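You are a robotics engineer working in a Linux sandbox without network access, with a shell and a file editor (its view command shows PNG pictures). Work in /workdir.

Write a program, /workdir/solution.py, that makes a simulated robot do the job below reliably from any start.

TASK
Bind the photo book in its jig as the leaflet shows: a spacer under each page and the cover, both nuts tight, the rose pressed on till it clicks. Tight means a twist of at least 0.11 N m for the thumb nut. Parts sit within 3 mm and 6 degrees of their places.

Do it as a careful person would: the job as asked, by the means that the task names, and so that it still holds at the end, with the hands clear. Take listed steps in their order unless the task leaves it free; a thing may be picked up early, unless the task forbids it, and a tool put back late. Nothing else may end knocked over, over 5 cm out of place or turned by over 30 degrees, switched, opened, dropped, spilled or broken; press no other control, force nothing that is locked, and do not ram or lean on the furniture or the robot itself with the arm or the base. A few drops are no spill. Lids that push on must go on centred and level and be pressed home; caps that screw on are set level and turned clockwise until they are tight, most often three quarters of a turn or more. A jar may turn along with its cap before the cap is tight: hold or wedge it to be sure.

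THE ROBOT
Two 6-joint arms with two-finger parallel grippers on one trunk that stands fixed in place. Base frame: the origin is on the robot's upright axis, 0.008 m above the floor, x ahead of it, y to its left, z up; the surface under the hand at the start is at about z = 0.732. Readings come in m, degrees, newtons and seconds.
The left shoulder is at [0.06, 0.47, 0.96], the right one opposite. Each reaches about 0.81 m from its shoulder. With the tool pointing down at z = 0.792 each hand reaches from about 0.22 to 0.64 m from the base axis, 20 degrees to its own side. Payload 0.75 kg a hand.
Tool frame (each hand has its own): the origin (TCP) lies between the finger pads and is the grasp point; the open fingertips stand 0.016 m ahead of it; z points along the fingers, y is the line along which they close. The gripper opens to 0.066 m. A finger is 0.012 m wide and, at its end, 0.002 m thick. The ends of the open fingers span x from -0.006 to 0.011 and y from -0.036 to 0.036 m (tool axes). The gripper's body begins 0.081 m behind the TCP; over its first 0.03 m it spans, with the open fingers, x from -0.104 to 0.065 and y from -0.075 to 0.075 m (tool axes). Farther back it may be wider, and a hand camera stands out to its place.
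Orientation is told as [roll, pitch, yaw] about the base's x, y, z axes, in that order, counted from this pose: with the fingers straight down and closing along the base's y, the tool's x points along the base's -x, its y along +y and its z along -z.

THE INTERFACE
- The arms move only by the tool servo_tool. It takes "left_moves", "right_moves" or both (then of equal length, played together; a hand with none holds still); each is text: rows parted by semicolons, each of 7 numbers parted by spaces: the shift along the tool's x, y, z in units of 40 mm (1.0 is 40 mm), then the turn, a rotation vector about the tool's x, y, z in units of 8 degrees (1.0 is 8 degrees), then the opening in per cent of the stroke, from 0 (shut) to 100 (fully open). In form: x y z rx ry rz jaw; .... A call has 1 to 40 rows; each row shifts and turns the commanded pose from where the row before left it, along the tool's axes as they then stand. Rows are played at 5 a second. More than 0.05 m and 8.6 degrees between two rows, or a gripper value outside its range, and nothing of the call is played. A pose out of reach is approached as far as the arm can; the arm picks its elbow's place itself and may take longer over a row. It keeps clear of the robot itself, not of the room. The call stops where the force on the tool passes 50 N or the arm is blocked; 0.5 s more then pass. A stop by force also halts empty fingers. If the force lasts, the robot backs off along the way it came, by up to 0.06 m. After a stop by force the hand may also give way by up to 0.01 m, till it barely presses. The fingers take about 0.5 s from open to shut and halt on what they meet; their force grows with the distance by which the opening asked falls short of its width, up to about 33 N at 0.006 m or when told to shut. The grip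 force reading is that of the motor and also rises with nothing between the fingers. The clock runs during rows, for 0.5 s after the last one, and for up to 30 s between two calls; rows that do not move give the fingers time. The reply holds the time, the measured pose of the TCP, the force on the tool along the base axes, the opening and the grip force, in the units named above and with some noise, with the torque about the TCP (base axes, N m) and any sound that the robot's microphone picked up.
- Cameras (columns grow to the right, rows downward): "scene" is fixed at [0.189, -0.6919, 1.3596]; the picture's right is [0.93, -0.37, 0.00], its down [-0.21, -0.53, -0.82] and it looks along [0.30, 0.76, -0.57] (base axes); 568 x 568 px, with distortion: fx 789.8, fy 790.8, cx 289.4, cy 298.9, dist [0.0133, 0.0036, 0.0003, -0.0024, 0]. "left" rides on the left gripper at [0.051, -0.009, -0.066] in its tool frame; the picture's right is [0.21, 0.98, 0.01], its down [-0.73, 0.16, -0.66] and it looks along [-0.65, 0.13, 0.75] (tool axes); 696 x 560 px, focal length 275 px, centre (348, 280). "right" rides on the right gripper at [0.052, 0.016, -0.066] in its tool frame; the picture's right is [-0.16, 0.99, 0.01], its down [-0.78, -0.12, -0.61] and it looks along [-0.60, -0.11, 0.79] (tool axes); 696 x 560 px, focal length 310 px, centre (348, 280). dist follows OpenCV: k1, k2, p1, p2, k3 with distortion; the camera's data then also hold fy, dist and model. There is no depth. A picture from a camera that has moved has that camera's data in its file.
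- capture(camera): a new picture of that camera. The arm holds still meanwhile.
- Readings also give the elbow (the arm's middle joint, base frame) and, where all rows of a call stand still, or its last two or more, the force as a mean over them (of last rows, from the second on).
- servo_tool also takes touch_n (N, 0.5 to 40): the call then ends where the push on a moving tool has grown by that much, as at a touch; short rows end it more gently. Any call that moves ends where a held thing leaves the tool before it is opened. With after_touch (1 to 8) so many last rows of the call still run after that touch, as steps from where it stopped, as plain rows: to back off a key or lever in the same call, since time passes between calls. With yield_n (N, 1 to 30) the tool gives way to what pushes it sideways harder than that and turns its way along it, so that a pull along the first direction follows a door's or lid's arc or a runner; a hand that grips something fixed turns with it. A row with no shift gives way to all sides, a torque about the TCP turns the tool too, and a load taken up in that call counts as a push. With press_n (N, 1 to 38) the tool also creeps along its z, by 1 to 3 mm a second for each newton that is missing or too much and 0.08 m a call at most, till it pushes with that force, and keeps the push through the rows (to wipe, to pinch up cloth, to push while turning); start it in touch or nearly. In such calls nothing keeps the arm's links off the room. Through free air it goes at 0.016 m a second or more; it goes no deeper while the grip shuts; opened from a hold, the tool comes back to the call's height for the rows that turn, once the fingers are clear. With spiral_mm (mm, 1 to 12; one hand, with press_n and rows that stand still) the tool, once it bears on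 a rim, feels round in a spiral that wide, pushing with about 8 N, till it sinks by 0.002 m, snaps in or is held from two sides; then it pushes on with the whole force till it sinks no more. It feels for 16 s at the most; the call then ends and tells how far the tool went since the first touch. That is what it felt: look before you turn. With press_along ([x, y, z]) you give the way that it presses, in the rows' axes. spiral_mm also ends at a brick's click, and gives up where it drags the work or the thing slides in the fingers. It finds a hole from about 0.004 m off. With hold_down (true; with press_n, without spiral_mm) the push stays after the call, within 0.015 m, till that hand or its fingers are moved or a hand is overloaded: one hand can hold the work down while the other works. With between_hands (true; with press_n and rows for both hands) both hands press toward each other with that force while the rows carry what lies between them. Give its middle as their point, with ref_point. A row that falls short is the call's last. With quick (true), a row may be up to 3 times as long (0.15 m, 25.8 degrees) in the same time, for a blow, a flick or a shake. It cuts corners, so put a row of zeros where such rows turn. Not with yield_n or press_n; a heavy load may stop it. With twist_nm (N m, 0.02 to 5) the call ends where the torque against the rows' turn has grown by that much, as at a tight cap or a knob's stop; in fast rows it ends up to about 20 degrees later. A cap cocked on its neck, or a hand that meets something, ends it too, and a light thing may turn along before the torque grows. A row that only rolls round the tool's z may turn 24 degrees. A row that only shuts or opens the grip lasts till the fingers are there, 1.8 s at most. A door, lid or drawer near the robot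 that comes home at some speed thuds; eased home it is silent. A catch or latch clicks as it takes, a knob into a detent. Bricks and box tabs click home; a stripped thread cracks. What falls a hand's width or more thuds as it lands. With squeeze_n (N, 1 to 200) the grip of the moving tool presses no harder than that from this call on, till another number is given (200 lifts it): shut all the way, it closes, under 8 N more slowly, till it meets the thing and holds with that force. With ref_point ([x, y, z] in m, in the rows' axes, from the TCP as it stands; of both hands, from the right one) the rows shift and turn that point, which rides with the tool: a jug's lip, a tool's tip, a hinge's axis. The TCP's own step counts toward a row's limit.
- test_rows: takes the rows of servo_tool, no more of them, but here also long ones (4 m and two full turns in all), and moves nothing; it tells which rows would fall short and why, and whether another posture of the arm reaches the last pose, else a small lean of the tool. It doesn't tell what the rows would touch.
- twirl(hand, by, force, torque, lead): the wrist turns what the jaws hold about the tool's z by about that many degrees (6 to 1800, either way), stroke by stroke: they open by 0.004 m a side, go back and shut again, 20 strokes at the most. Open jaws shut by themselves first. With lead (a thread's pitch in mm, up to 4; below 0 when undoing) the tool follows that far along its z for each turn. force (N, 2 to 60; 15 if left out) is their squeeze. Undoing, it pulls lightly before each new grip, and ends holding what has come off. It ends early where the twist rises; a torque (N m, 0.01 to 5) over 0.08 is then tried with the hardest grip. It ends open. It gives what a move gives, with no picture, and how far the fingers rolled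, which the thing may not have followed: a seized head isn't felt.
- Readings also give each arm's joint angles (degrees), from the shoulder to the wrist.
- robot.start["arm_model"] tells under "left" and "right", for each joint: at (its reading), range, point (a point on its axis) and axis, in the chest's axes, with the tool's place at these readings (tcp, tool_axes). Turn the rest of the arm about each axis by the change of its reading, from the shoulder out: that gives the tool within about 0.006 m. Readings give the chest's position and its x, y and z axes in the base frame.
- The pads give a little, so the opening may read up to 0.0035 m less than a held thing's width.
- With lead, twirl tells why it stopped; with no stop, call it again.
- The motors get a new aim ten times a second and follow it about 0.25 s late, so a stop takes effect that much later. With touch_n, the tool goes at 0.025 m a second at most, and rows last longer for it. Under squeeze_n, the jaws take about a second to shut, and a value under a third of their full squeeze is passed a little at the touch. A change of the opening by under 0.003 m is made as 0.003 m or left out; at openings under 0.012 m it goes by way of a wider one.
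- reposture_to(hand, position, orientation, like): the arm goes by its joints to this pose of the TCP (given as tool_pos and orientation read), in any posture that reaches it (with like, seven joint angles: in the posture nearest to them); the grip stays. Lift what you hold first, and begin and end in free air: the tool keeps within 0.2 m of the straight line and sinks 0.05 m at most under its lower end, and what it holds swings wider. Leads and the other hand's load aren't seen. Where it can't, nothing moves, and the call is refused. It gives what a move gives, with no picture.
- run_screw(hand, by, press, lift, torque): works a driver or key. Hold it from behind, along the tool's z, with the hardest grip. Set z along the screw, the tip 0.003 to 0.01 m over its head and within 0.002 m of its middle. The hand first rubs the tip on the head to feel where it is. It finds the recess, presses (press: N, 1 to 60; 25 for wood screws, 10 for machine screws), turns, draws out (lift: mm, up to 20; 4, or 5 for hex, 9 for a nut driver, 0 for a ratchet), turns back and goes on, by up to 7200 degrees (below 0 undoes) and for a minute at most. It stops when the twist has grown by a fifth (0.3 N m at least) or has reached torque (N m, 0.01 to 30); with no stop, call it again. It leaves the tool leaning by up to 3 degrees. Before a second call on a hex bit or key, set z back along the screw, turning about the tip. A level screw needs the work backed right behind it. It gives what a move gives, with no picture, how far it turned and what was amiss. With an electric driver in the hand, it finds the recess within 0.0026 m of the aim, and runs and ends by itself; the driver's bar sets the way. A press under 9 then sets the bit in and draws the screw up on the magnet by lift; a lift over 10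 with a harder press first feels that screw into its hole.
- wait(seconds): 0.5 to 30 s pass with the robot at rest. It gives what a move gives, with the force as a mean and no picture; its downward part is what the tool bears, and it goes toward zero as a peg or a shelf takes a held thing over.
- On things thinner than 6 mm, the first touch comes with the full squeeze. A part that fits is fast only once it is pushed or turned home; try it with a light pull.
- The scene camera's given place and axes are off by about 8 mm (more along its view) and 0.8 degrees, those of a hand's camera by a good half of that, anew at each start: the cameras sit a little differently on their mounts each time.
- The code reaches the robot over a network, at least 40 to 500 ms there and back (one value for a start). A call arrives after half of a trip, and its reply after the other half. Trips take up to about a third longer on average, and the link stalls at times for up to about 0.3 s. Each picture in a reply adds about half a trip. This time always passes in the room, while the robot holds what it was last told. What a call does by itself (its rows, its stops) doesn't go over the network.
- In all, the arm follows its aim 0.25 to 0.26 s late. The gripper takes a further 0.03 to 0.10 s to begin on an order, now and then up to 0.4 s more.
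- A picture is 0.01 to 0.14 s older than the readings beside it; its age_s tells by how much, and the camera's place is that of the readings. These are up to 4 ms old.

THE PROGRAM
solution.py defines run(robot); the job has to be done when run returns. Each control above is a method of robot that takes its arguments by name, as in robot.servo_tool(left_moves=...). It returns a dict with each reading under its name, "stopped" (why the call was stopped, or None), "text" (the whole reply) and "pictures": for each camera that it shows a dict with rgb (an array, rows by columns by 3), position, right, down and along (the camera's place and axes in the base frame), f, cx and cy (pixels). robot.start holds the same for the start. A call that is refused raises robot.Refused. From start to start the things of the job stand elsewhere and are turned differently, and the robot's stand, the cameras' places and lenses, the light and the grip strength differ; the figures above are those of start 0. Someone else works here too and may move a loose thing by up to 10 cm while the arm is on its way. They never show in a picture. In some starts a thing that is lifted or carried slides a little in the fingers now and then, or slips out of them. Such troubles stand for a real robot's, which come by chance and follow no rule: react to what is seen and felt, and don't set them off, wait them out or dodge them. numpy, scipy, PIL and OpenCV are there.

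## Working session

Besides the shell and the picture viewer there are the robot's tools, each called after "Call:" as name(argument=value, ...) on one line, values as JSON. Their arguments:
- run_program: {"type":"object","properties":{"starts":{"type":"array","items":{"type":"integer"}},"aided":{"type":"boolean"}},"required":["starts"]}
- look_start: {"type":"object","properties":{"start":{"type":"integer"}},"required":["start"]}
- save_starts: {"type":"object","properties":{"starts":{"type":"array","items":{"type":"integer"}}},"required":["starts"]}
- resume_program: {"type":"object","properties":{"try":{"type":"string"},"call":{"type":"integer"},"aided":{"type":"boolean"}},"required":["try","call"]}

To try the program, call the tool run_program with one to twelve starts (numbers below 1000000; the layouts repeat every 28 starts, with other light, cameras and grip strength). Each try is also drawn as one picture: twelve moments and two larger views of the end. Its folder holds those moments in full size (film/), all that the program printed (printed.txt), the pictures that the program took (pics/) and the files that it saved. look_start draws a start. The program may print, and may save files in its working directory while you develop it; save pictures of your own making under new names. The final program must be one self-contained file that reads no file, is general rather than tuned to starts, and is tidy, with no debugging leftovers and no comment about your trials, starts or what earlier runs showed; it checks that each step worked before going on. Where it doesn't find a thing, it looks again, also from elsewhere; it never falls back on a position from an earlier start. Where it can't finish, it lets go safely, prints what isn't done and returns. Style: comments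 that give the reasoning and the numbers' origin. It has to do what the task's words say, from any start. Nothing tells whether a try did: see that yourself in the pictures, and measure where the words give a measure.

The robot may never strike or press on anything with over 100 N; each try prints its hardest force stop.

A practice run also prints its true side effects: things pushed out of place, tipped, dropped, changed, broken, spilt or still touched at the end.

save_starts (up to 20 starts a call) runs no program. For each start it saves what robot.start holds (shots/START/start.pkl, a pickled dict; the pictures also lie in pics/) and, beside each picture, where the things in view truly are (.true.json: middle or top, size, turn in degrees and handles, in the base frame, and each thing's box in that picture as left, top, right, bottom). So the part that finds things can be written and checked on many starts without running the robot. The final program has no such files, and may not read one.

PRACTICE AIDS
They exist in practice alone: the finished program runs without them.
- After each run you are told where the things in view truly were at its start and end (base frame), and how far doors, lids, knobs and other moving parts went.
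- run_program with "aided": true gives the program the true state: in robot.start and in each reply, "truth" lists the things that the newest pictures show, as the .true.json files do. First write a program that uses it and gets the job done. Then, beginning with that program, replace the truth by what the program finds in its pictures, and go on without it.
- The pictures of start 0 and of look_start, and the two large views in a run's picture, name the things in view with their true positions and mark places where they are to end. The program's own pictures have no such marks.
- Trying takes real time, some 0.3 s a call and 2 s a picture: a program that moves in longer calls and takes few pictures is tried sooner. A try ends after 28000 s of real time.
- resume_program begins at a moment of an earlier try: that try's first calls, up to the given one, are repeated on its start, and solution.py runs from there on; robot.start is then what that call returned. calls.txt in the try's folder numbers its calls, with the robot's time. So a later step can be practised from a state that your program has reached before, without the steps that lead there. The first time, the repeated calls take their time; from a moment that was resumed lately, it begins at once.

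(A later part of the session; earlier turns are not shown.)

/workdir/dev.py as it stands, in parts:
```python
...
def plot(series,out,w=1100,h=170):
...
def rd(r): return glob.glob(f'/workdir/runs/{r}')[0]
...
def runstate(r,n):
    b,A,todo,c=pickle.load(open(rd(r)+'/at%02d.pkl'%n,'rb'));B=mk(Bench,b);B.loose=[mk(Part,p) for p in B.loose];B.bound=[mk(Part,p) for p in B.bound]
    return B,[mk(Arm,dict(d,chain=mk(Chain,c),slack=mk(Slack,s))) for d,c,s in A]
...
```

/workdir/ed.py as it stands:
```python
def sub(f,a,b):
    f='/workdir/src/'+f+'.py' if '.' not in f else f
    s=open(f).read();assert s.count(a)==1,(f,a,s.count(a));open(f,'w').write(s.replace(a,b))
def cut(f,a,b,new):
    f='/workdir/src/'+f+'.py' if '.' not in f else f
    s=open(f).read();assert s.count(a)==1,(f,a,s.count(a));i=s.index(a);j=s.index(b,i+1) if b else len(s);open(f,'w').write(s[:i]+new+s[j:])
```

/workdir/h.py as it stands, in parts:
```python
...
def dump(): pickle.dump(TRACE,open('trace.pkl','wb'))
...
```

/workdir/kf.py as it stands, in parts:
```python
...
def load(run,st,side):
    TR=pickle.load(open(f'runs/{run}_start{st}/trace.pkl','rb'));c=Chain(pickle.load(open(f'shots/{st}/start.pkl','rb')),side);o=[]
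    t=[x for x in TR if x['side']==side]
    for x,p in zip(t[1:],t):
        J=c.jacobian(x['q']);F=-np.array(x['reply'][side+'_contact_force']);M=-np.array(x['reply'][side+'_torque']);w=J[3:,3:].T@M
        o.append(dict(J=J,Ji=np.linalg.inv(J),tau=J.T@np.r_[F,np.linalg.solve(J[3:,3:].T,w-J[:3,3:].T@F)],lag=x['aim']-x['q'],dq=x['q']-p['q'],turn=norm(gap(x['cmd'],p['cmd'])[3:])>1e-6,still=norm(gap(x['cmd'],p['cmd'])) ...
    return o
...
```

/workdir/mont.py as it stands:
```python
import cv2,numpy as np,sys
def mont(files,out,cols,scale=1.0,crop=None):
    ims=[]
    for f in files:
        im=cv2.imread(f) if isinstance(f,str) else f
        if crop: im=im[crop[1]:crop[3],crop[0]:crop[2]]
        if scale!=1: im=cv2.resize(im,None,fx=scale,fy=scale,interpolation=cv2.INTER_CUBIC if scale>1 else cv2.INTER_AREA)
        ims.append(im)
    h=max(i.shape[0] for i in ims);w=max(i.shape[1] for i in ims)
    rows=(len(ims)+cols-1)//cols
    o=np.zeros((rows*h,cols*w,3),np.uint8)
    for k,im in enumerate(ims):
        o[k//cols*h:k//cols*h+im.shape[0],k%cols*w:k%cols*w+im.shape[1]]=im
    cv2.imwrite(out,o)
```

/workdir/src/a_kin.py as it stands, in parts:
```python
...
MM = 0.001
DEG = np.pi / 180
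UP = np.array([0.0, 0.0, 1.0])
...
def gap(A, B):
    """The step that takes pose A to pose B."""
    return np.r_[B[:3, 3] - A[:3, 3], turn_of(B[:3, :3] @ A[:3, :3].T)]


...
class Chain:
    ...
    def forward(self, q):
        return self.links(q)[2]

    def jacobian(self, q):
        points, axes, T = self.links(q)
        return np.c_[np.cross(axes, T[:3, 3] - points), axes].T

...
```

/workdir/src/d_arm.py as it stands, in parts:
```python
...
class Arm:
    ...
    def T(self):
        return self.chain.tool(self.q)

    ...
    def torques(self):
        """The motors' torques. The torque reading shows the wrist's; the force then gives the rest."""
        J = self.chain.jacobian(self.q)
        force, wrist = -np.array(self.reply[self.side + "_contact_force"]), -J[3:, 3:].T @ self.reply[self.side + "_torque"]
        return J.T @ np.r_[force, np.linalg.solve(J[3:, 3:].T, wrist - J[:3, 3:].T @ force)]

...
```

View /workdir/v/a.png

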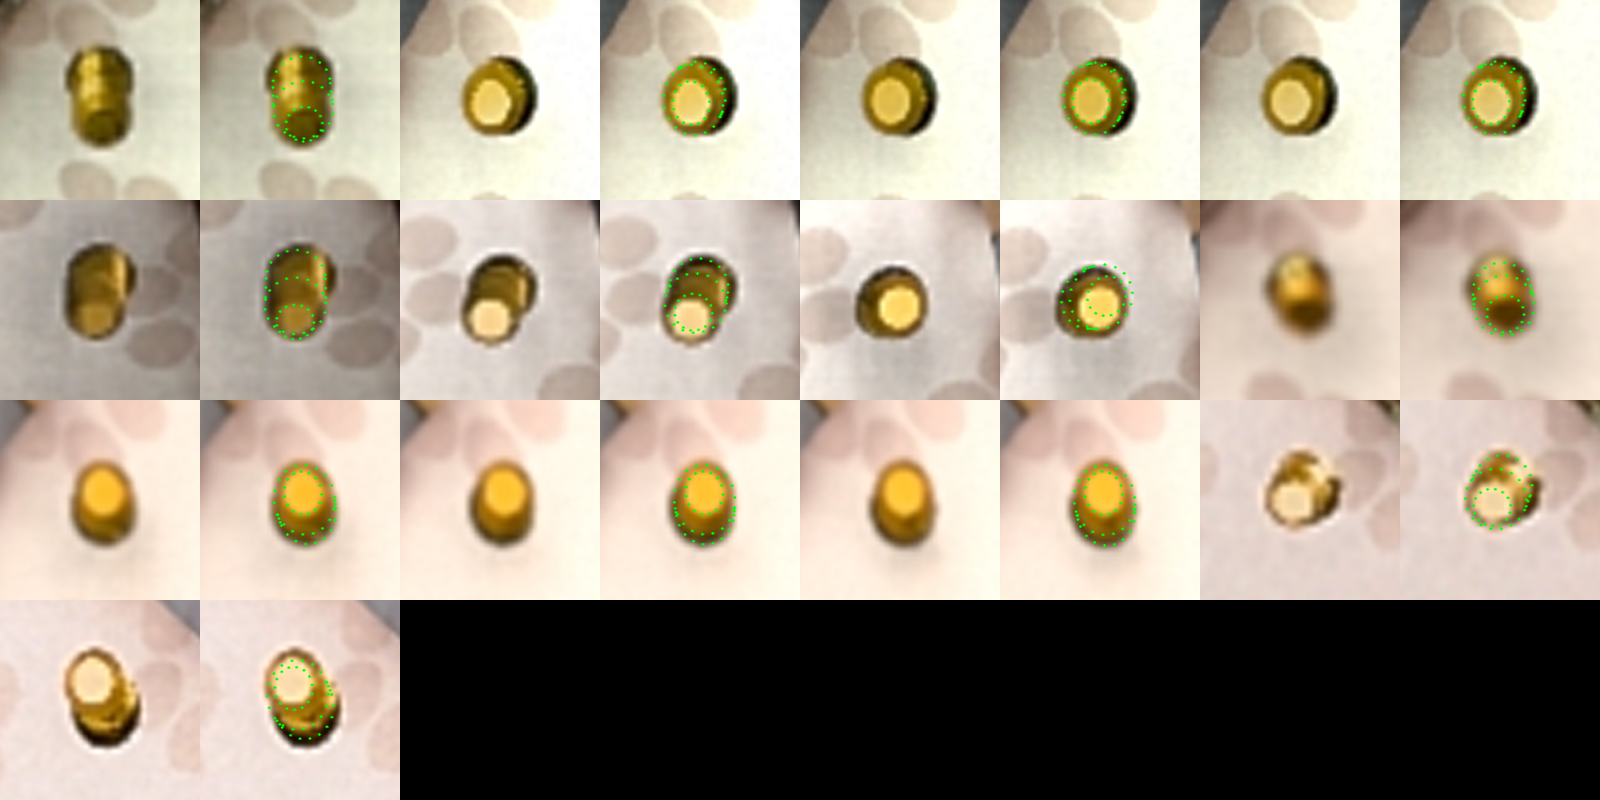

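```bash
cd /workdir && cat > tq.py <<'EOF'
from dev import *
r=sys.argv[1];t0,t1=map(float,sys.argv[2:4]);TR=pickle.load(open(rd(r)+'/trace.pkl','rb'));B,A=runstate(sys.argv[4] if len(sys.argv)>4 else r,0);A={a.side:a for a in A};ref=None
for e in TR:
    if t0<=e['reply']['t']<=t1:
        a=A[e['side']];a.q=e['q'];a.reply=e['reply'];T=a.T
        print('%6.1f'%e['reply']['t'],'%2d'%e['n'],'op%2.0f'%(e['reply'][a.side+'_opening']/MM),'q',(a.q[2:]/DEG).round(),'lag',((e['aim']-e['q'])/DEG)[3:],'tq',a.torques(),'F',a.reply[a.side+'_contact_force'])
EOF
python tq.py 030_start2 1325 1410
```

```text
1326.2  5 op16 q [ 50.  15.  51. -30.] lag [ 0.16 -0.85  0.11] tq [ 0.34 -4.12  0.69 -0.18 -0.33 -0.09] F [18.2, -22.4, -5.2]
1327.9  5 op16 q [54.  1. 46.  4.] lag [-0.04 -0.5   0.01] tq [ 0.12 -3.42 -0.76 -0.16  0.29 -0.07] F [5.0, -5.5, -6.2]
1329.5  5 op16 q [ 49. -13.  52.  37.] lag [-0.25 -0.32  0.48] tq [-0.09  1.9  -0.92 -0.14  0.37 -0.07] F [-15.3, 14.2, 1.6]
1331.2  5 op16 q [ 30. -19.  70.  61.] lag [-0.18 -1.12  0.67] tq [ 0.13  1.43 -0.54 -0.07  0.33  0.02] F [-22.2, 18.2, 0.4]
1332.1  1 op30 q [ 30. -19.  70.  61.] lag [-0.2  -1.23  0.71] tq [-0.15  2.2   0.13 -0.12  0.19 -0.06] F [-16.7, 14.4, 2.2]
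1337.0 19 op30 q [ 35.  23.  66. -56.] lag [ 0.33 -0.61 -0.81] tq [-0.39  2.09 -0.4   0.14  0.38  0.03] F [-15.2, 21.2, 1.5]
1338.4  2 op30 q [ 35.  24.  65. -57.] lag [ 0.27 -1.11 -0.72] tq [-0.22  1.95  1.05  0.14 -0.37  0.02] F [2.5, -3.0, 4.1]
1339.5  2 op30 q [ 36.  23.  65. -57.] lag [ 0.11 -0.65 -0.24] tq [-0.38 -1.01 -0.96 -0.1   0.33 -0.01] F [-5.2, 8.1, -2.7]
1340.5  2 op30 q [ 36.  23.  64. -57.] lag [ 0.3  -0.71 -0.38] tq [ 0.04 -0.2   0.77  0.09 -0.33  0.07] F [9.2, -12.5, 0.8]
1341.6  2 op30 q [ 35.  23.  65. -57.] lag [ 0.23 -0.84 -0.25] tq [ 0.01  2.27 -0.39 -0.09  0.37 -0.02] F [-16.5, 21.7, 1.9]
1342.7  2 op30 q [ 35.  23.  65. -57.] lag [ 0.12 -0.38 -0.12] tq [ 0.21 -0.78  0.81 -0.12  0.36 -0.03] F [9.9, -13.0, -1.1]
1343.8  1 op16 q [ 35.  23.  65. -57.] lag [ 0.06 -0.43 -0.09] tq [ 0.21 -0.79  1.09  0.03 -0.09 -0.02] F [14.6, -19.5, 0.0]
1345.5  5 op16 q [ 51.  15.  50. -30.] lag [ 0.22 -0.37 -0.17] tq [-0.14 -2.88  1.11 -0.24 -0.49 -0.13] F [17.7, -20.6, -2.9]
1347.2  5 op16 q [55.  1. 45.  4.] lag [-0.19 -0.51  0.4 ] tq [-0.12 -2.42  0.46 -0.21  0.37 -0.11] F [9.4, -9.4, -4.3]
1348.8  5 op16 q [ 50. -13.  51.  38.] lag [-0.04 -0.17  0.15] tq [ 0.56  1.83 -1.01 -0.14  0.43 -0.1 ] F [-16.3, 13.6, 1.4]
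1350.5  5 op16 q [ 31. -20.  69.  62.] lag [-0.09 -0.77  0.24] tq [ 0.16  1.53 -0.1  -0.08  0.1  -0.06] F [-13.4, 11.0, 1.5]
1351.6  1 op30 q [ 31. -20.  69.  62.] lag [-0.09 -0.77  0.24] tq [ 0.93  1.26 -0.3  -0.11 -0.04 -0.02] F [-14.1, 9.9, 1.3]
1356.5 19 op30 q [ 34.  23.  66. -56.] lag [ 0.45 -0.72 -0.75] tq [-0.06  2.41 -0.24 -0.04  0.35 -0.03] F [-16.0, 21.2, 2.1]
1357.9  2 op30 q [ 36.  23.  65. -57.] lag [ 0.57 -0.7  -0.46] tq [-0.57  1.62  1.33  0.15 -0.37  0.08] F [7.1, -8.1, 3.8]
1359.0  1 op16 q [ 35.  23.  65. -57.] lag [ 0.54 -0.77 -0.54] tq [-0.    1.92  0.35  0.1   0.33  0.03] F [-7.1, 9.5, 2.2]
1360.7  5 op16 q [ 51.  15.  49. -30.] lag [-0.18 -0.22  0.17] tq [ 0.45 -3.98  0.65 -0.1  -0.43 -0.06] F [17.2, -21.6, -5.0]
1362.3  5 op16 q [55.  0. 44.  5.] lag [ 0.14 -0.32 -0.06] tq [ 0.06 -4.26  0.82 -0.1  -0.39 -0.06] F [19.2, -20.0, -5.6]
1364.0  5 op16 q [ 50. -13.  52.  38.] lag [ 0.03 -0.18  0.21] tq [-0.13  1.73 -1.25 -0.13  0.45 -0.08] F [-17.2, 16.0, 1.1]
1365.7  5 op16 q [ 32. -20.  68.  62.] lag [-0.12 -0.42  0.3 ] tq [ 0.52  1.55 -0.51 -0.1   0.4   0.  ] F [-21.7, 16.9, 0.6]
1366.8  1 op30 q [ 31. -20.  69.  62.] lag [-0.05 -0.72  0.25] tq [ 0.45  2.31 -0.03 -0.11  0.37 -0.04] F [-20.7, 16.3, 1.9]
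1371.6 19 op30 q [ 34.  23.  66. -56.] lag [ 0.73 -1.14 -0.82] tq [-0.45  2.15 -0.4   0.1   0.35  0.01] F [-15.9, 22.2, 1.5]
1373.0  2 op30 q [ 34.  23.  65. -56.] lag [ 0.82 -1.74 -0.91] tq [-0.15  2.02  1.04  0.16 -0.38  0.05] F [2.1, -2.7, 4.2]
1374.9  6 op30 q [ 35.  23.  65. -57.] lag [ 0.46 -0.2  -0.29] tq [ 0.56 -0.25  1.02  0.11 -0.19  0.03] F [11.2, -16.2, 0.7]
1375.9  2 op30 q [ 35.  23.  66. -56.] lag [ 0.34 -0.05 -0.16] tq [-0.39  1.91 -0.45 -0.04  0.34  0.  ] F [-14.8, 20.5, 1.5]
1377.0  1 op16 q [ 34.  23.  66. -56.] lag [ 0.36 -0.94 -0.2 ] tq [-0.21  3.09  0.16  0.01  0.4   0.03] F [-16.0, 21.6, 3.3]
1378.7  5 op16 q [ 50.  15.  51. -30.] lag [ 0.25 -0.77 -0.08] tq [ 0.41 -3.74  0.65 -0.18 -0.37 -0.09] F [17.1, -21.3, -4.6]
1380.4  5 op16 q [54.  1. 46.  5.] lag [ 0.11 -0.41 -0.26] tq [ 0.42 -3.47  0.88 -0.25 -0.39 -0.12] F [17.3, -19.0, -4.2]
1382.1  5 op16 q [ 49. -13.  52.  38.] lag [-0.02 -0.31  0.15] tq [ 0.22  2.05 -0.98 -0.12  0.45 -0.06] F [-17.1, 15.1, 1.7]
1383.7  5 op16 q [ 31. -19.  69.  61.] lag [-0.11 -0.37  0.38] tq [ 0.69  1.14 -0.07 -0.1   0.22  0.  ] F [-11.7, 8.2, 0.9]
1384.8  1 op30 q [ 31. -19.  69.  62.] lag [-0.01 -0.2   0.12] tq [ 0.29  0.59  0.28 -0.13 -0.35 -0.03] F [2.0, -2.1, 1.7]
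1389.7 19 op30 q [ 34.  23.  66. -56.] lag [ 0.47 -0.78 -0.81] tq [-0.04  1.81 -0.54 -0.01  0.34 -0.01] F [-16.0, 21.1, 1.1]
1391.1  2 op30 q [ 35.  23.  65. -57.] lag [ 0.69 -0.94 -0.82] tq [-0.33  1.23  0.97  0.11 -0.35  0.03] F [5.3, -6.3, 3.0]
1392.2  2 op30 q [ 35.  23.  65. -57.] lag [ 0.61 -0.7  -0.61] tq [-0.05  0.16  0.34  0.07  0.19  0.02] F [1.8, -2.0, 0.1]
1393.3  1 op16 q [ 35.  23.  65. -57.] lag [ 0.55 -0.7  -0.6 ] tq [-0.01  1.33 -0.08  0.07  0.39  0.01] F [-8.7, 11.7, 1.0]
1395.0  5 op16 q [ 50.  15.  50. -30.] lag [ 0.02 -1.04 -0.03] tq [ 0.42 -2.82  1.11 -0.19 -0.44 -0.06] F [16.7, -21.1, -3.0]
1396.7  5 op16 q [54.  1. 45.  4.] lag [ 0.21 -0.79  0.18] tq [ 0.38 -3.49  0.04 -0.16  0.18 -0.03] F [10.1, -11.6, -5.8]
1398.4  5 op16 q [ 49. -14.  52.  38.] lag [ 0.41 -0.22  0.51] tq [-0.01  1.73 -1.09 -0.1   0.35  0.05] F [-15.9, 14.2, 1.5]
1400.1  5 op16 q [ 32. -20.  68.  60.] lag [-0.07  0.03  1.62] tq [-0.39  1.79 -0.39  0.01  0.45  0.21] F [-20.6, 17.5, 1.2]
1401.2  1 op30 q [ 31. -20.  69.  61.] lag [-0.06 -0.42  0.41] tq [ 0.19  0.5   0.07  0.02 -0.    0.04] F [-2.7, 1.8, 0.7]
1406.1 19 op30 q [ 33.  23.  66. -56.] lag [ 0.64 -1.25 -0.98] tq [-0.17  2.2  -0.31  0.07  0.35  0.03] F [-16.2, 21.7, 1.8]
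1407.4  2 op30 q [ 34.  23.  66. -56.] lag [ 0.6  -0.85 -0.93] tq [ 0.17  2.63 -0.2   0.16  0.35  0.05] F [-17.5, 22.5, 2.5]
1408.6  2 op30 q [ 34.  23.  66. -56.] lag [ 0.55 -0.85 -0.75] tq [-0.28 -1.99  0.27  0.16  0.07  0.03] F [13.3, -16.3, -2.5]
1409.6  2 op30 q [ 35.  23.  65. -56.] lag [ 0.24 -0.22 -0.3 ] tq [-0.69 -0.23  0.68  0.14 -0.34  0.05] F [10.2, -11.7, 0.8]
```

```bash
cd /workdir && cat > t6.py <<'EOF'
from dev import *
for r in sys.argv[1:]:
  TR=pickle.load(open(rd(r)+'/trace.pkl','rb'));B,A=runstate(r,0);A={a.side:a for a in A}
  for side in A:
    a=A[side];X=[];Y=[];pq=None;w=np.zeros(6);op=0
    for e in TR:
        if e['side']!=side: continue
        a.q=e['q'];a.reply=e['reply'];tq=a.torques()
        if pq is not None:
            w=np.sign(a.q-pq)*(abs(a.q-pq)>1*DEG)
            if not(e['n']==5 and abs(a.reply[side+'_opening']-.0165)<.002):
                R=a.T[:3,:3]
                X.append([w[5],tq[3]*np.cos(a.q[4]),tq[0],tq[1],tq[2],tq[3],tq[4],R[2,0],R[2,1],1]);Y.append(tq[5])
        pq=a.q
    X=np.array(X);Y=np.array(Y);c=np.linalg.lstsq(X,Y,rcond=None)[0];print(r,side,len(Y),np.round(c*100,1),'%.3f %.3f'%(Y.std(),(Y-X@c).std()))
EOF
python t6.py 030_start14 030_start4 030_start2 030_start7
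```

```text
030_start14 right 325 [ 0.5 88.6 -0.2  0.1 -0.   2.6 -0.   0.1 -3.5 -0.1] 0.050 0.021
030_start14 left 306 [  0.3  87.9  -0.2   0.1  -0.    0.1  -0.9   1.3 -14.4  -0.4] 0.038 0.022
030_start4 right 286 [  1.2 101.6  -0.2  -0.   -0.3  -9.6  -0.5   1.  -10.5  -0.2] 0.043 0.019
030_start4 left 311 [ 1.4 94.3 -0.6 -0.1 -0.3 -7.2 -0.2 -1.4  8.3  0.2] 0.039 0.021
030_start2 right 175 [  1.   49.7  -0.7  -0.    0.2  13.5   2.    1.3 -11.4  -0.6] 0.036 0.020
030_start2 left 488 [ 0.7 97.4 -0.3 -0.  -0.1 -6.6 -0.1 -0.4 -4.2 -0. ] 0.045 0.022
030_start7 right 35 [ 0.7 63.7  1.7  0.6  0.9 -1.6 -1.   6.8 18.9  0.4] 0.047 0.029
030_start7 left 1306 [  0.4 100.6   0.3   0.3   0.  -13.3  -3.3   1.7 -13.3   0.2] 0.057 0.047
```

```bash
cd /workdir && grep -h "push\|^  0 right" runs/02[6-9]*/log.txt | cut -c1-120 | tail -12; cat > t6.py <<'EOF'
from dev import *
for r in sys.argv[1:]:
    TR=pickle.load(open(rd(r)+'/trace.pkl','rb'));B,A=runstate('030_start4',0);A={a.side:a for a in A};o=[]
    for e in TR:
        side=e['side'];a=A[side];a.q=e['q'];a.reply=e['reply'];J=a.chain.jacobian(a.q)[3:,3:];t=-np.linalg.solve(J,a.reply[side+'_torque']);o.append(t)
        if t[2]>.13 and e['reply']['t']<1420: print(r,e['reply']['t'],t,'q4 %.0f'%(a.q[4]/DEG),'h1',-J[2],'h2',np.linalg.solve(J,-UP),'lag',((e['aim']-e['q'])/DEG)[3:])
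    print(np.percentile(np.array(o)[:,2],[1,10,50,90,97])*100)
EOF
python t6.py 030_start4 030_start2 030_start7
```

```text
  6 push 30 [-1.16 -3.49 -3.81] cmd -54.8 op 16.8 gf 32.9 F [6.4, 7.0, 39.8] M [0.38, -0.24, 0.0] [] ([0.429, -0.032, 0.
  6 push 33 [-1.19 -3.58 -3.8 ] cmd -60.5 op 16.8 gf 33.0 F [12.3, 13.7, 42.2] M [0.22, 0.01, 0.01] [] ([0.429, -0.032, 
  0 right 0.8888888888888893 False 10.000000000000028 [-3.9  -0.51  2.63]
  7 push 3 [1.13 1.48 0.54] cmd -9.1 op 0.0 gf 26.4 F [4.3, 3.9, 8.6] M [-0.18, 0.15, 0.06] [] ([0.429, -0.031, 0.777], 
  7 push 6 [0.48 1.06 0.44] cmd -15.3 op 0.0 gf 26.0 F [-4.9, -5.9, 11.9] M [0.35, -0.18, -0.08] [] ([0.429, -0.031, 0.7
  7 push 9 [0.56 0.9  0.25] cmd -21.2 op 0.0 gf 25.9 F [9.4, 10.2, 16.9] M [-0.18, 0.16, 0.05] [] ([0.429, -0.032, 0.777
  7 push 12 [0.46 0.8  0.25] cmd -27.4 op 0.0 gf 26.1 F [0.8, 1.2, 19.8] M [0.16, -0.18, 0.0] [] ([0.429, -0.032, 0.777]
  7 push 15 [0.41 0.64 0.02] cmd -33.2 op 0.0 gf 25.6 F [11.9, 12.4, 24.2] M [-0.18, 0.2, 0.05] [] ([0.428, -0.032, 0.77
  7 push 18 [ 0.05  0.35 -0.27] cmd -38.8 op 0.0 gf 25.7 F [2.5, 3.1, 27.1] M [0.27, -0.16, -0.08] [] ([0.428, -0.032, 0
  7 push 21 [-0.03  0.24 -0.27] cmd -44.7 op 0.0 gf 26.0 F [9.3, 9.3, 30.9] M [0.14, 0.21, -0.07] [] ([0.428, -0.032, 0.
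  7 push 24 [0.24 0.19 0.21] cmd -51.1 op 0.0 gf 25.7 F [-0.2, -0.5, 35.7] M [0.37, -0.29, -0.11] [] ([0.428, -0.032, 0.
  7 push 27 [0.24 0.19 0.21] cmd -56.8 op 0.0 gf 25.2 F [7.5, 8.4, 40.4] M [0.32, 0.14, -0.15] [] ([0.428, -0.032, 0.777
030_start4 1010.5 [-0.09 -0.42  0.13] q4 73 h1 [0.29 0.04 1.  ] h2 [-0.    0.04  1.  ] lag [ 0.61 -0.45  0.4 ]
030_start4 1012.0 [0.   0.14 0.2 ] q4 73 h1 [0.29 0.04 1.  ] h2 [0.   0.04 1.  ] lag [ 0.6  -0.54  1.29]
030_start4 1013.6 [ 0.05 -0.23  0.24] q4 73 h1 [0.3  0.04 1.  ] h2 [0.   0.04 1.  ] lag [ 0.52 -0.42  1.64]
030_start4 1407.5 [-0.13  0.21  0.29] q4 64 h1 [0.27 0.02 0.98] h2 [-0.21  0.02  1.07] lag [ 0.32 -0.09  1.43]
030_start4 1409.1 [-0.17 -0.33  0.28] q4 65 h1 [0.26 0.05 0.98] h2 [-0.19  0.05  1.06] lag [ 0.44 -0.46  1.35]
[-7.32 -3.57  0.65  4.83  7.66]
030_start2 1396.7 [-0.27  0.18  0.16] q4 45 h1 [ 0.33 -0.01  0.9 ] h2 [-0.61 -0.01  1.33] lag [ 0.21 -0.79  0.18]
030_start2 1398.4 [-0.21  0.35  0.18] q4 52 h1 [0.28 0.22 0.91] h2 [-0.45  0.22  1.19] lag [ 0.41 -0.22  0.51]
030_start2 1400.1 [-0.08  0.45  0.24] q4 68 h1 [0.13 0.33 0.92] h2 [-0.24  0.33  1.01] lag [-0.07  0.03  1.62]
030_start2 1414.5 [-0.11 -0.34  0.24] q4 60 h1 [ 0.22 -0.36  0.89] h2 [-0.31 -0.36  1.05] lag [-0.07 -1.21  1.67]
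[-7.   -3.73  0.24  4.3   6.55]
030_start7 267.2 [-0.34 -0.36  0.19] q4 49 h1 [0.47 0.31 0.93] h2 [-0.26  0.31  1.1 ] lag [ 0.1  -0.66  0.07]
030_start7 448.1 [-0.17 -0.4   0.15] q4 78 h1 [0.54 0.1  0.93] h2 [0.36 0.1  0.86] lag [ 0.27 -0.83  0.77]
030_start7 449.1 [-0.05  0.18  0.14] q4 78 h1 [0.54 0.1  0.93] h2 [0.36 0.1  0.86] lag [ 0.26 -0.42  0.67]
030_start7 1277.3 [-0.13  0.5   0.19] q4 64 h1 [0.24 0.06 0.98] h2 [-0.23  0.06  1.08] lag [-0.14 -0.41  1.25]
030_start7 1278.9 [-0.08  0.44  0.18] q4 66 h1 [0.23 0.08 0.98] h2 [-0.21  0.08  1.07] lag [-0.02 -0.16  1.27]
030_start7 1280.5 [-0.13  0.44  0.22] q4 67 h1 [0.21 0.11 0.98] h2 [-0.2   0.11  1.05] lag [-0.04 -0.16  1.41]
030_start7 1282.1 [-0.19  0.3   0.3 ] q4 69 h1 [0.19 0.13 0.98] h2 [-0.17  0.13  1.04] lag [ 0.09 -0.7   1.57]
030_start7 1335.7 [-0.11 -0.7   0.2 ] q4 83 h1 [0.3  0.55 0.81] h2 [0.2  0.55 0.79] lag [ 0.02 -0.75  1.3 ]
030_start7 1360.9 [-0.27 -0.46  0.21] q4 82 h1 [0.3  0.56 0.81] h2 [0.19 0.56 0.78] lag [ 0.21 -1.1   1.2 ]
[-13.22  -3.62   1.5    8.21  18.21]
```

```bash
cd /workdir && cat > t6.py <<'EOF'
from dev import *
D=[]
for r in sys.argv[1:]:
  TR=pickle.load(open(rd(r)+'/trace.pkl','rb'));B,A=runstate(r,0);A={a.side:a for a in A}
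  for side in A:
    a=A[side];E=[e for e in TR if e['side']==side][:700];d=[]
    for e in E:
        a.q=e['q'];a.reply=e['reply'];J=a.chain.jacobian(a.q)
        d.append((a.q,J,-np.array(a.reply[side+'_contact_force']),-np.array(a.reply[side+'_torque']),gap(a.chain.forward(a.q),e['cmd']),a.torques(),a.reply[side+'_opening']))
    D.append(d)
pickle.dump(D,open('v/D.pkl','wb'))
EOF
python t6.py 030_start14 030_start4 030_start2 030_start7; cat > t8.py <<'EOF'
from dev import *
D=pickle.load(open('v/D.pkl','rb'))
def forms(q,J,F,M,g,tq,op):
    w=np.linalg.solve(J[3:,3:],M);V=J[:3];o={'A':tq,'A2':np.r_[tq[:3],w],'B':np.r_[V[:,:3].T@F,w]}
    for lam in (0,1e-3,3e-3,1e-2):
        o['C%g'%lam]=np.r_[np.linalg.solve(V[:,:3],(V@V.T+lam*np.eye(3))@F-V[:,3:]@w),w]
        o['B%g'%lam]=np.r_[np.linalg.solve(V[:,:3],(V[:,:3]@V[:,:3].T+lam*np.eye(3))@F),w]
    return o
P=[(a,b) for d in D for a,b in zip(d,d[1:]) if abs(a[0]-b[0]).max()<4*DEG and abs(a[6]-b[6])<.001 and (.022<a[6]<.04 or a[6]>.06)]
print(len(P));FF=[(forms(*a),forms(*b)) for a,b in P];W=np.array([1/.44/MM]*3+[1/.18/DEG]*3);q2=np.array([a[0][2] for a,b in P])/DEG
for k in FF[0][0]:
    X=np.array([(a[1]*(fb[k]-fa[k]))*W[:,None] for (a,b),(fa,fb) in zip(P,FF)]);Y=np.array([(b[4]-a[4])*W for a,b in P])
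    c=np.linalg.lstsq(X.reshape(-1,6),Y.ravel(),rcond=None)[0];R=(Y-X@c)/W/U
    print(k,c/DEG,'res',1.48*np.median(abs(R),0),'z by q2',[round(1.48*np.median(abs(R[(q2>l)&(q2<=h),2])),2) for l,h in((0,35),(35,55),(55,200))])
EOF
python t8.py | sed 's/np.float64//g'
```

```text
512
A [ 0.08  0.22  0.29  0.03  0.15 -0.07] res [1.05 1.15 1.59 0.17 0.17 0.11] z by q2 [(2.07), (1.69), (1.15)]
A2 [ 0.08  0.22  0.29 -0.09  0.14  0.31] res [1.05 1.14 1.59 0.17 0.17 0.12] z by q2 [(2.07), (1.68), (1.16)]
B [ 0.03  0.14 -0.16 -1.1  -0.94 -1.1 ] res [1.57 1.5  2.25 0.27 0.28 0.13] z by q2 [(3.56), (2.22), (1.57)]
C0 [ 0.03  0.29 -0.03 -0.27 -0.14 -0.12] res [1.27 1.33 1.66 0.18 0.19 0.11] z by q2 [(1.65), (2.27), (1.31)]
B0 [ 0.03  0.14 -0.16 -1.1  -0.94 -1.1 ] res [1.57 1.5  2.25 0.27 0.28 0.13] z by q2 [(3.56), (2.22), (1.57)]
C0.001 [ 0.03  0.29 -0.03 -0.26 -0.11 -0.1 ] res [1.24 1.28 1.66 0.19 0.19 0.1 ] z by q2 [(1.64), (2.27), (1.34)]
B0.001 [ 0.03  0.15 -0.16 -1.08 -0.93 -1.08] res [1.59 1.56 2.24 0.26 0.27 0.13] z by q2 [(3.43), (2.08), (1.53)]
C0.003 [ 0.03  0.29 -0.02 -0.24 -0.04 -0.06] res [1.19 1.23 1.71 0.18 0.19 0.1 ] z by q2 [(1.72), (2.25), (1.34)]
B0.003 [ 0.03  0.16 -0.15 -1.03 -0.91 -1.04] res [1.64 1.61 2.16 0.26 0.27 0.13] z by q2 [(3.24), (1.77), (1.5)]
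C0.01 [ 0.03  0.28  0.   -0.2   0.17  0.05] res [1.07 1.08 1.79 0.17 0.17 0.11] z by q2 [(1.88), (2.28), (1.37)]
B0.01 [ 0.03  0.19 -0.13 -0.84 -0.78 -0.85] res [1.77 1.67 1.98 0.25 0.26 0.12] z by q2 [(2.76), (1.84), (1.25)]
```

```bash
cd /workdir && python - <<'EOF'
from ed import *
cut('t8.py',"    for lam in","    return o","""    for lam in (0,1e-5,1e-4,3e-4,1e-3,3e-3):
        K=np.linalg.solve(J@J.T+lam*np.eye(6),J)[:3]
        o['D%g'%lam]=np.r_[np.linalg.solve(K[:,:3],F-K[:,3:]@w),w]
""")
EOF
python t8.py | sed 's/np.float64//g'
```

```text
512
A [ 0.08  0.22  0.29  0.03  0.15 -0.07] res [1.05 1.15 1.59 0.17 0.17 0.11] z by q2 [(2.07), (1.69), (1.15)]
A2 [ 0.08  0.22  0.29 -0.09  0.14  0.31] res [1.05 1.14 1.59 0.17 0.17 0.12] z by q2 [(2.07), (1.68), (1.16)]
B [ 0.03  0.14 -0.16 -1.1  -0.94 -1.1 ] res [1.57 1.5  2.25 0.27 0.28 0.13] z by q2 [(3.56), (2.22), (1.57)]
D0 [ 0.08  0.22  0.29 -0.24  0.14  0.12] res [1.03 1.11 1.59 0.17 0.16 0.11] z by q2 [(2.08), (1.67), (1.13)]
D1e-05 [ 0.08  0.22  0.29 -0.24  0.14  0.12] res [1.03 1.11 1.59 0.17 0.16 0.11] z by q2 [(2.09), (1.66), (1.13)]
D0.0001 [ 0.08  0.22  0.29 -0.23  0.16  0.14] res [1.04 1.11 1.58 0.17 0.16 0.11] z by q2 [(2.06), (1.63), (1.14)]
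D0.0003 [ 0.08  0.23  0.28 -0.2   0.21  0.17] res [1.01 1.11 1.57 0.16 0.16 0.12] z by q2 [(1.96), (1.6), (1.16)]
D0.001 [ 0.08  0.25  0.26 -0.13  0.33  0.23] res [0.99 1.03 1.54 0.15 0.16 0.12] z by q2 [(1.86), (1.54), (1.2)]
D0.003 [ 0.08  0.28  0.17 -0.13  0.42  0.21] res [1.   0.98 1.52 0.14 0.14 0.12] z by q2 [(1.59), (1.63), (1.34)]
```

```bash
cd /workdir && cat > tw.py <<'EOF'
from dev import *
S=[]
for r in sys.argv[1:]:
    TR=pickle.load(open(rd(r)+'/trace.pkl','rb'));c=runstate('030_start4',0)[1][0].chain;o=[]
    for e in TR:
        side=e['side']
        if e['n']==5 and abs(e['reply'][side+'_opening']-.0165)<.002:
            J=c.jacobian(e['q'])[3:,3:];t=np.linalg.solve(J,np.c_[e['reply'][side+'_torque'],UP])[2];o.append((t[0]/t[1],(e['aim']-e['q'])[5]/DEG/6,e['reply'][side+'_torque'][2]))
    S.append((r+' solve,lag,Mz',o[:170],.3))
plot(S,'v/a.png',1400,220)
EOF
python tw.py 030_start4 030_start2 030_start7 030_start14
```

```text
(no output)
```

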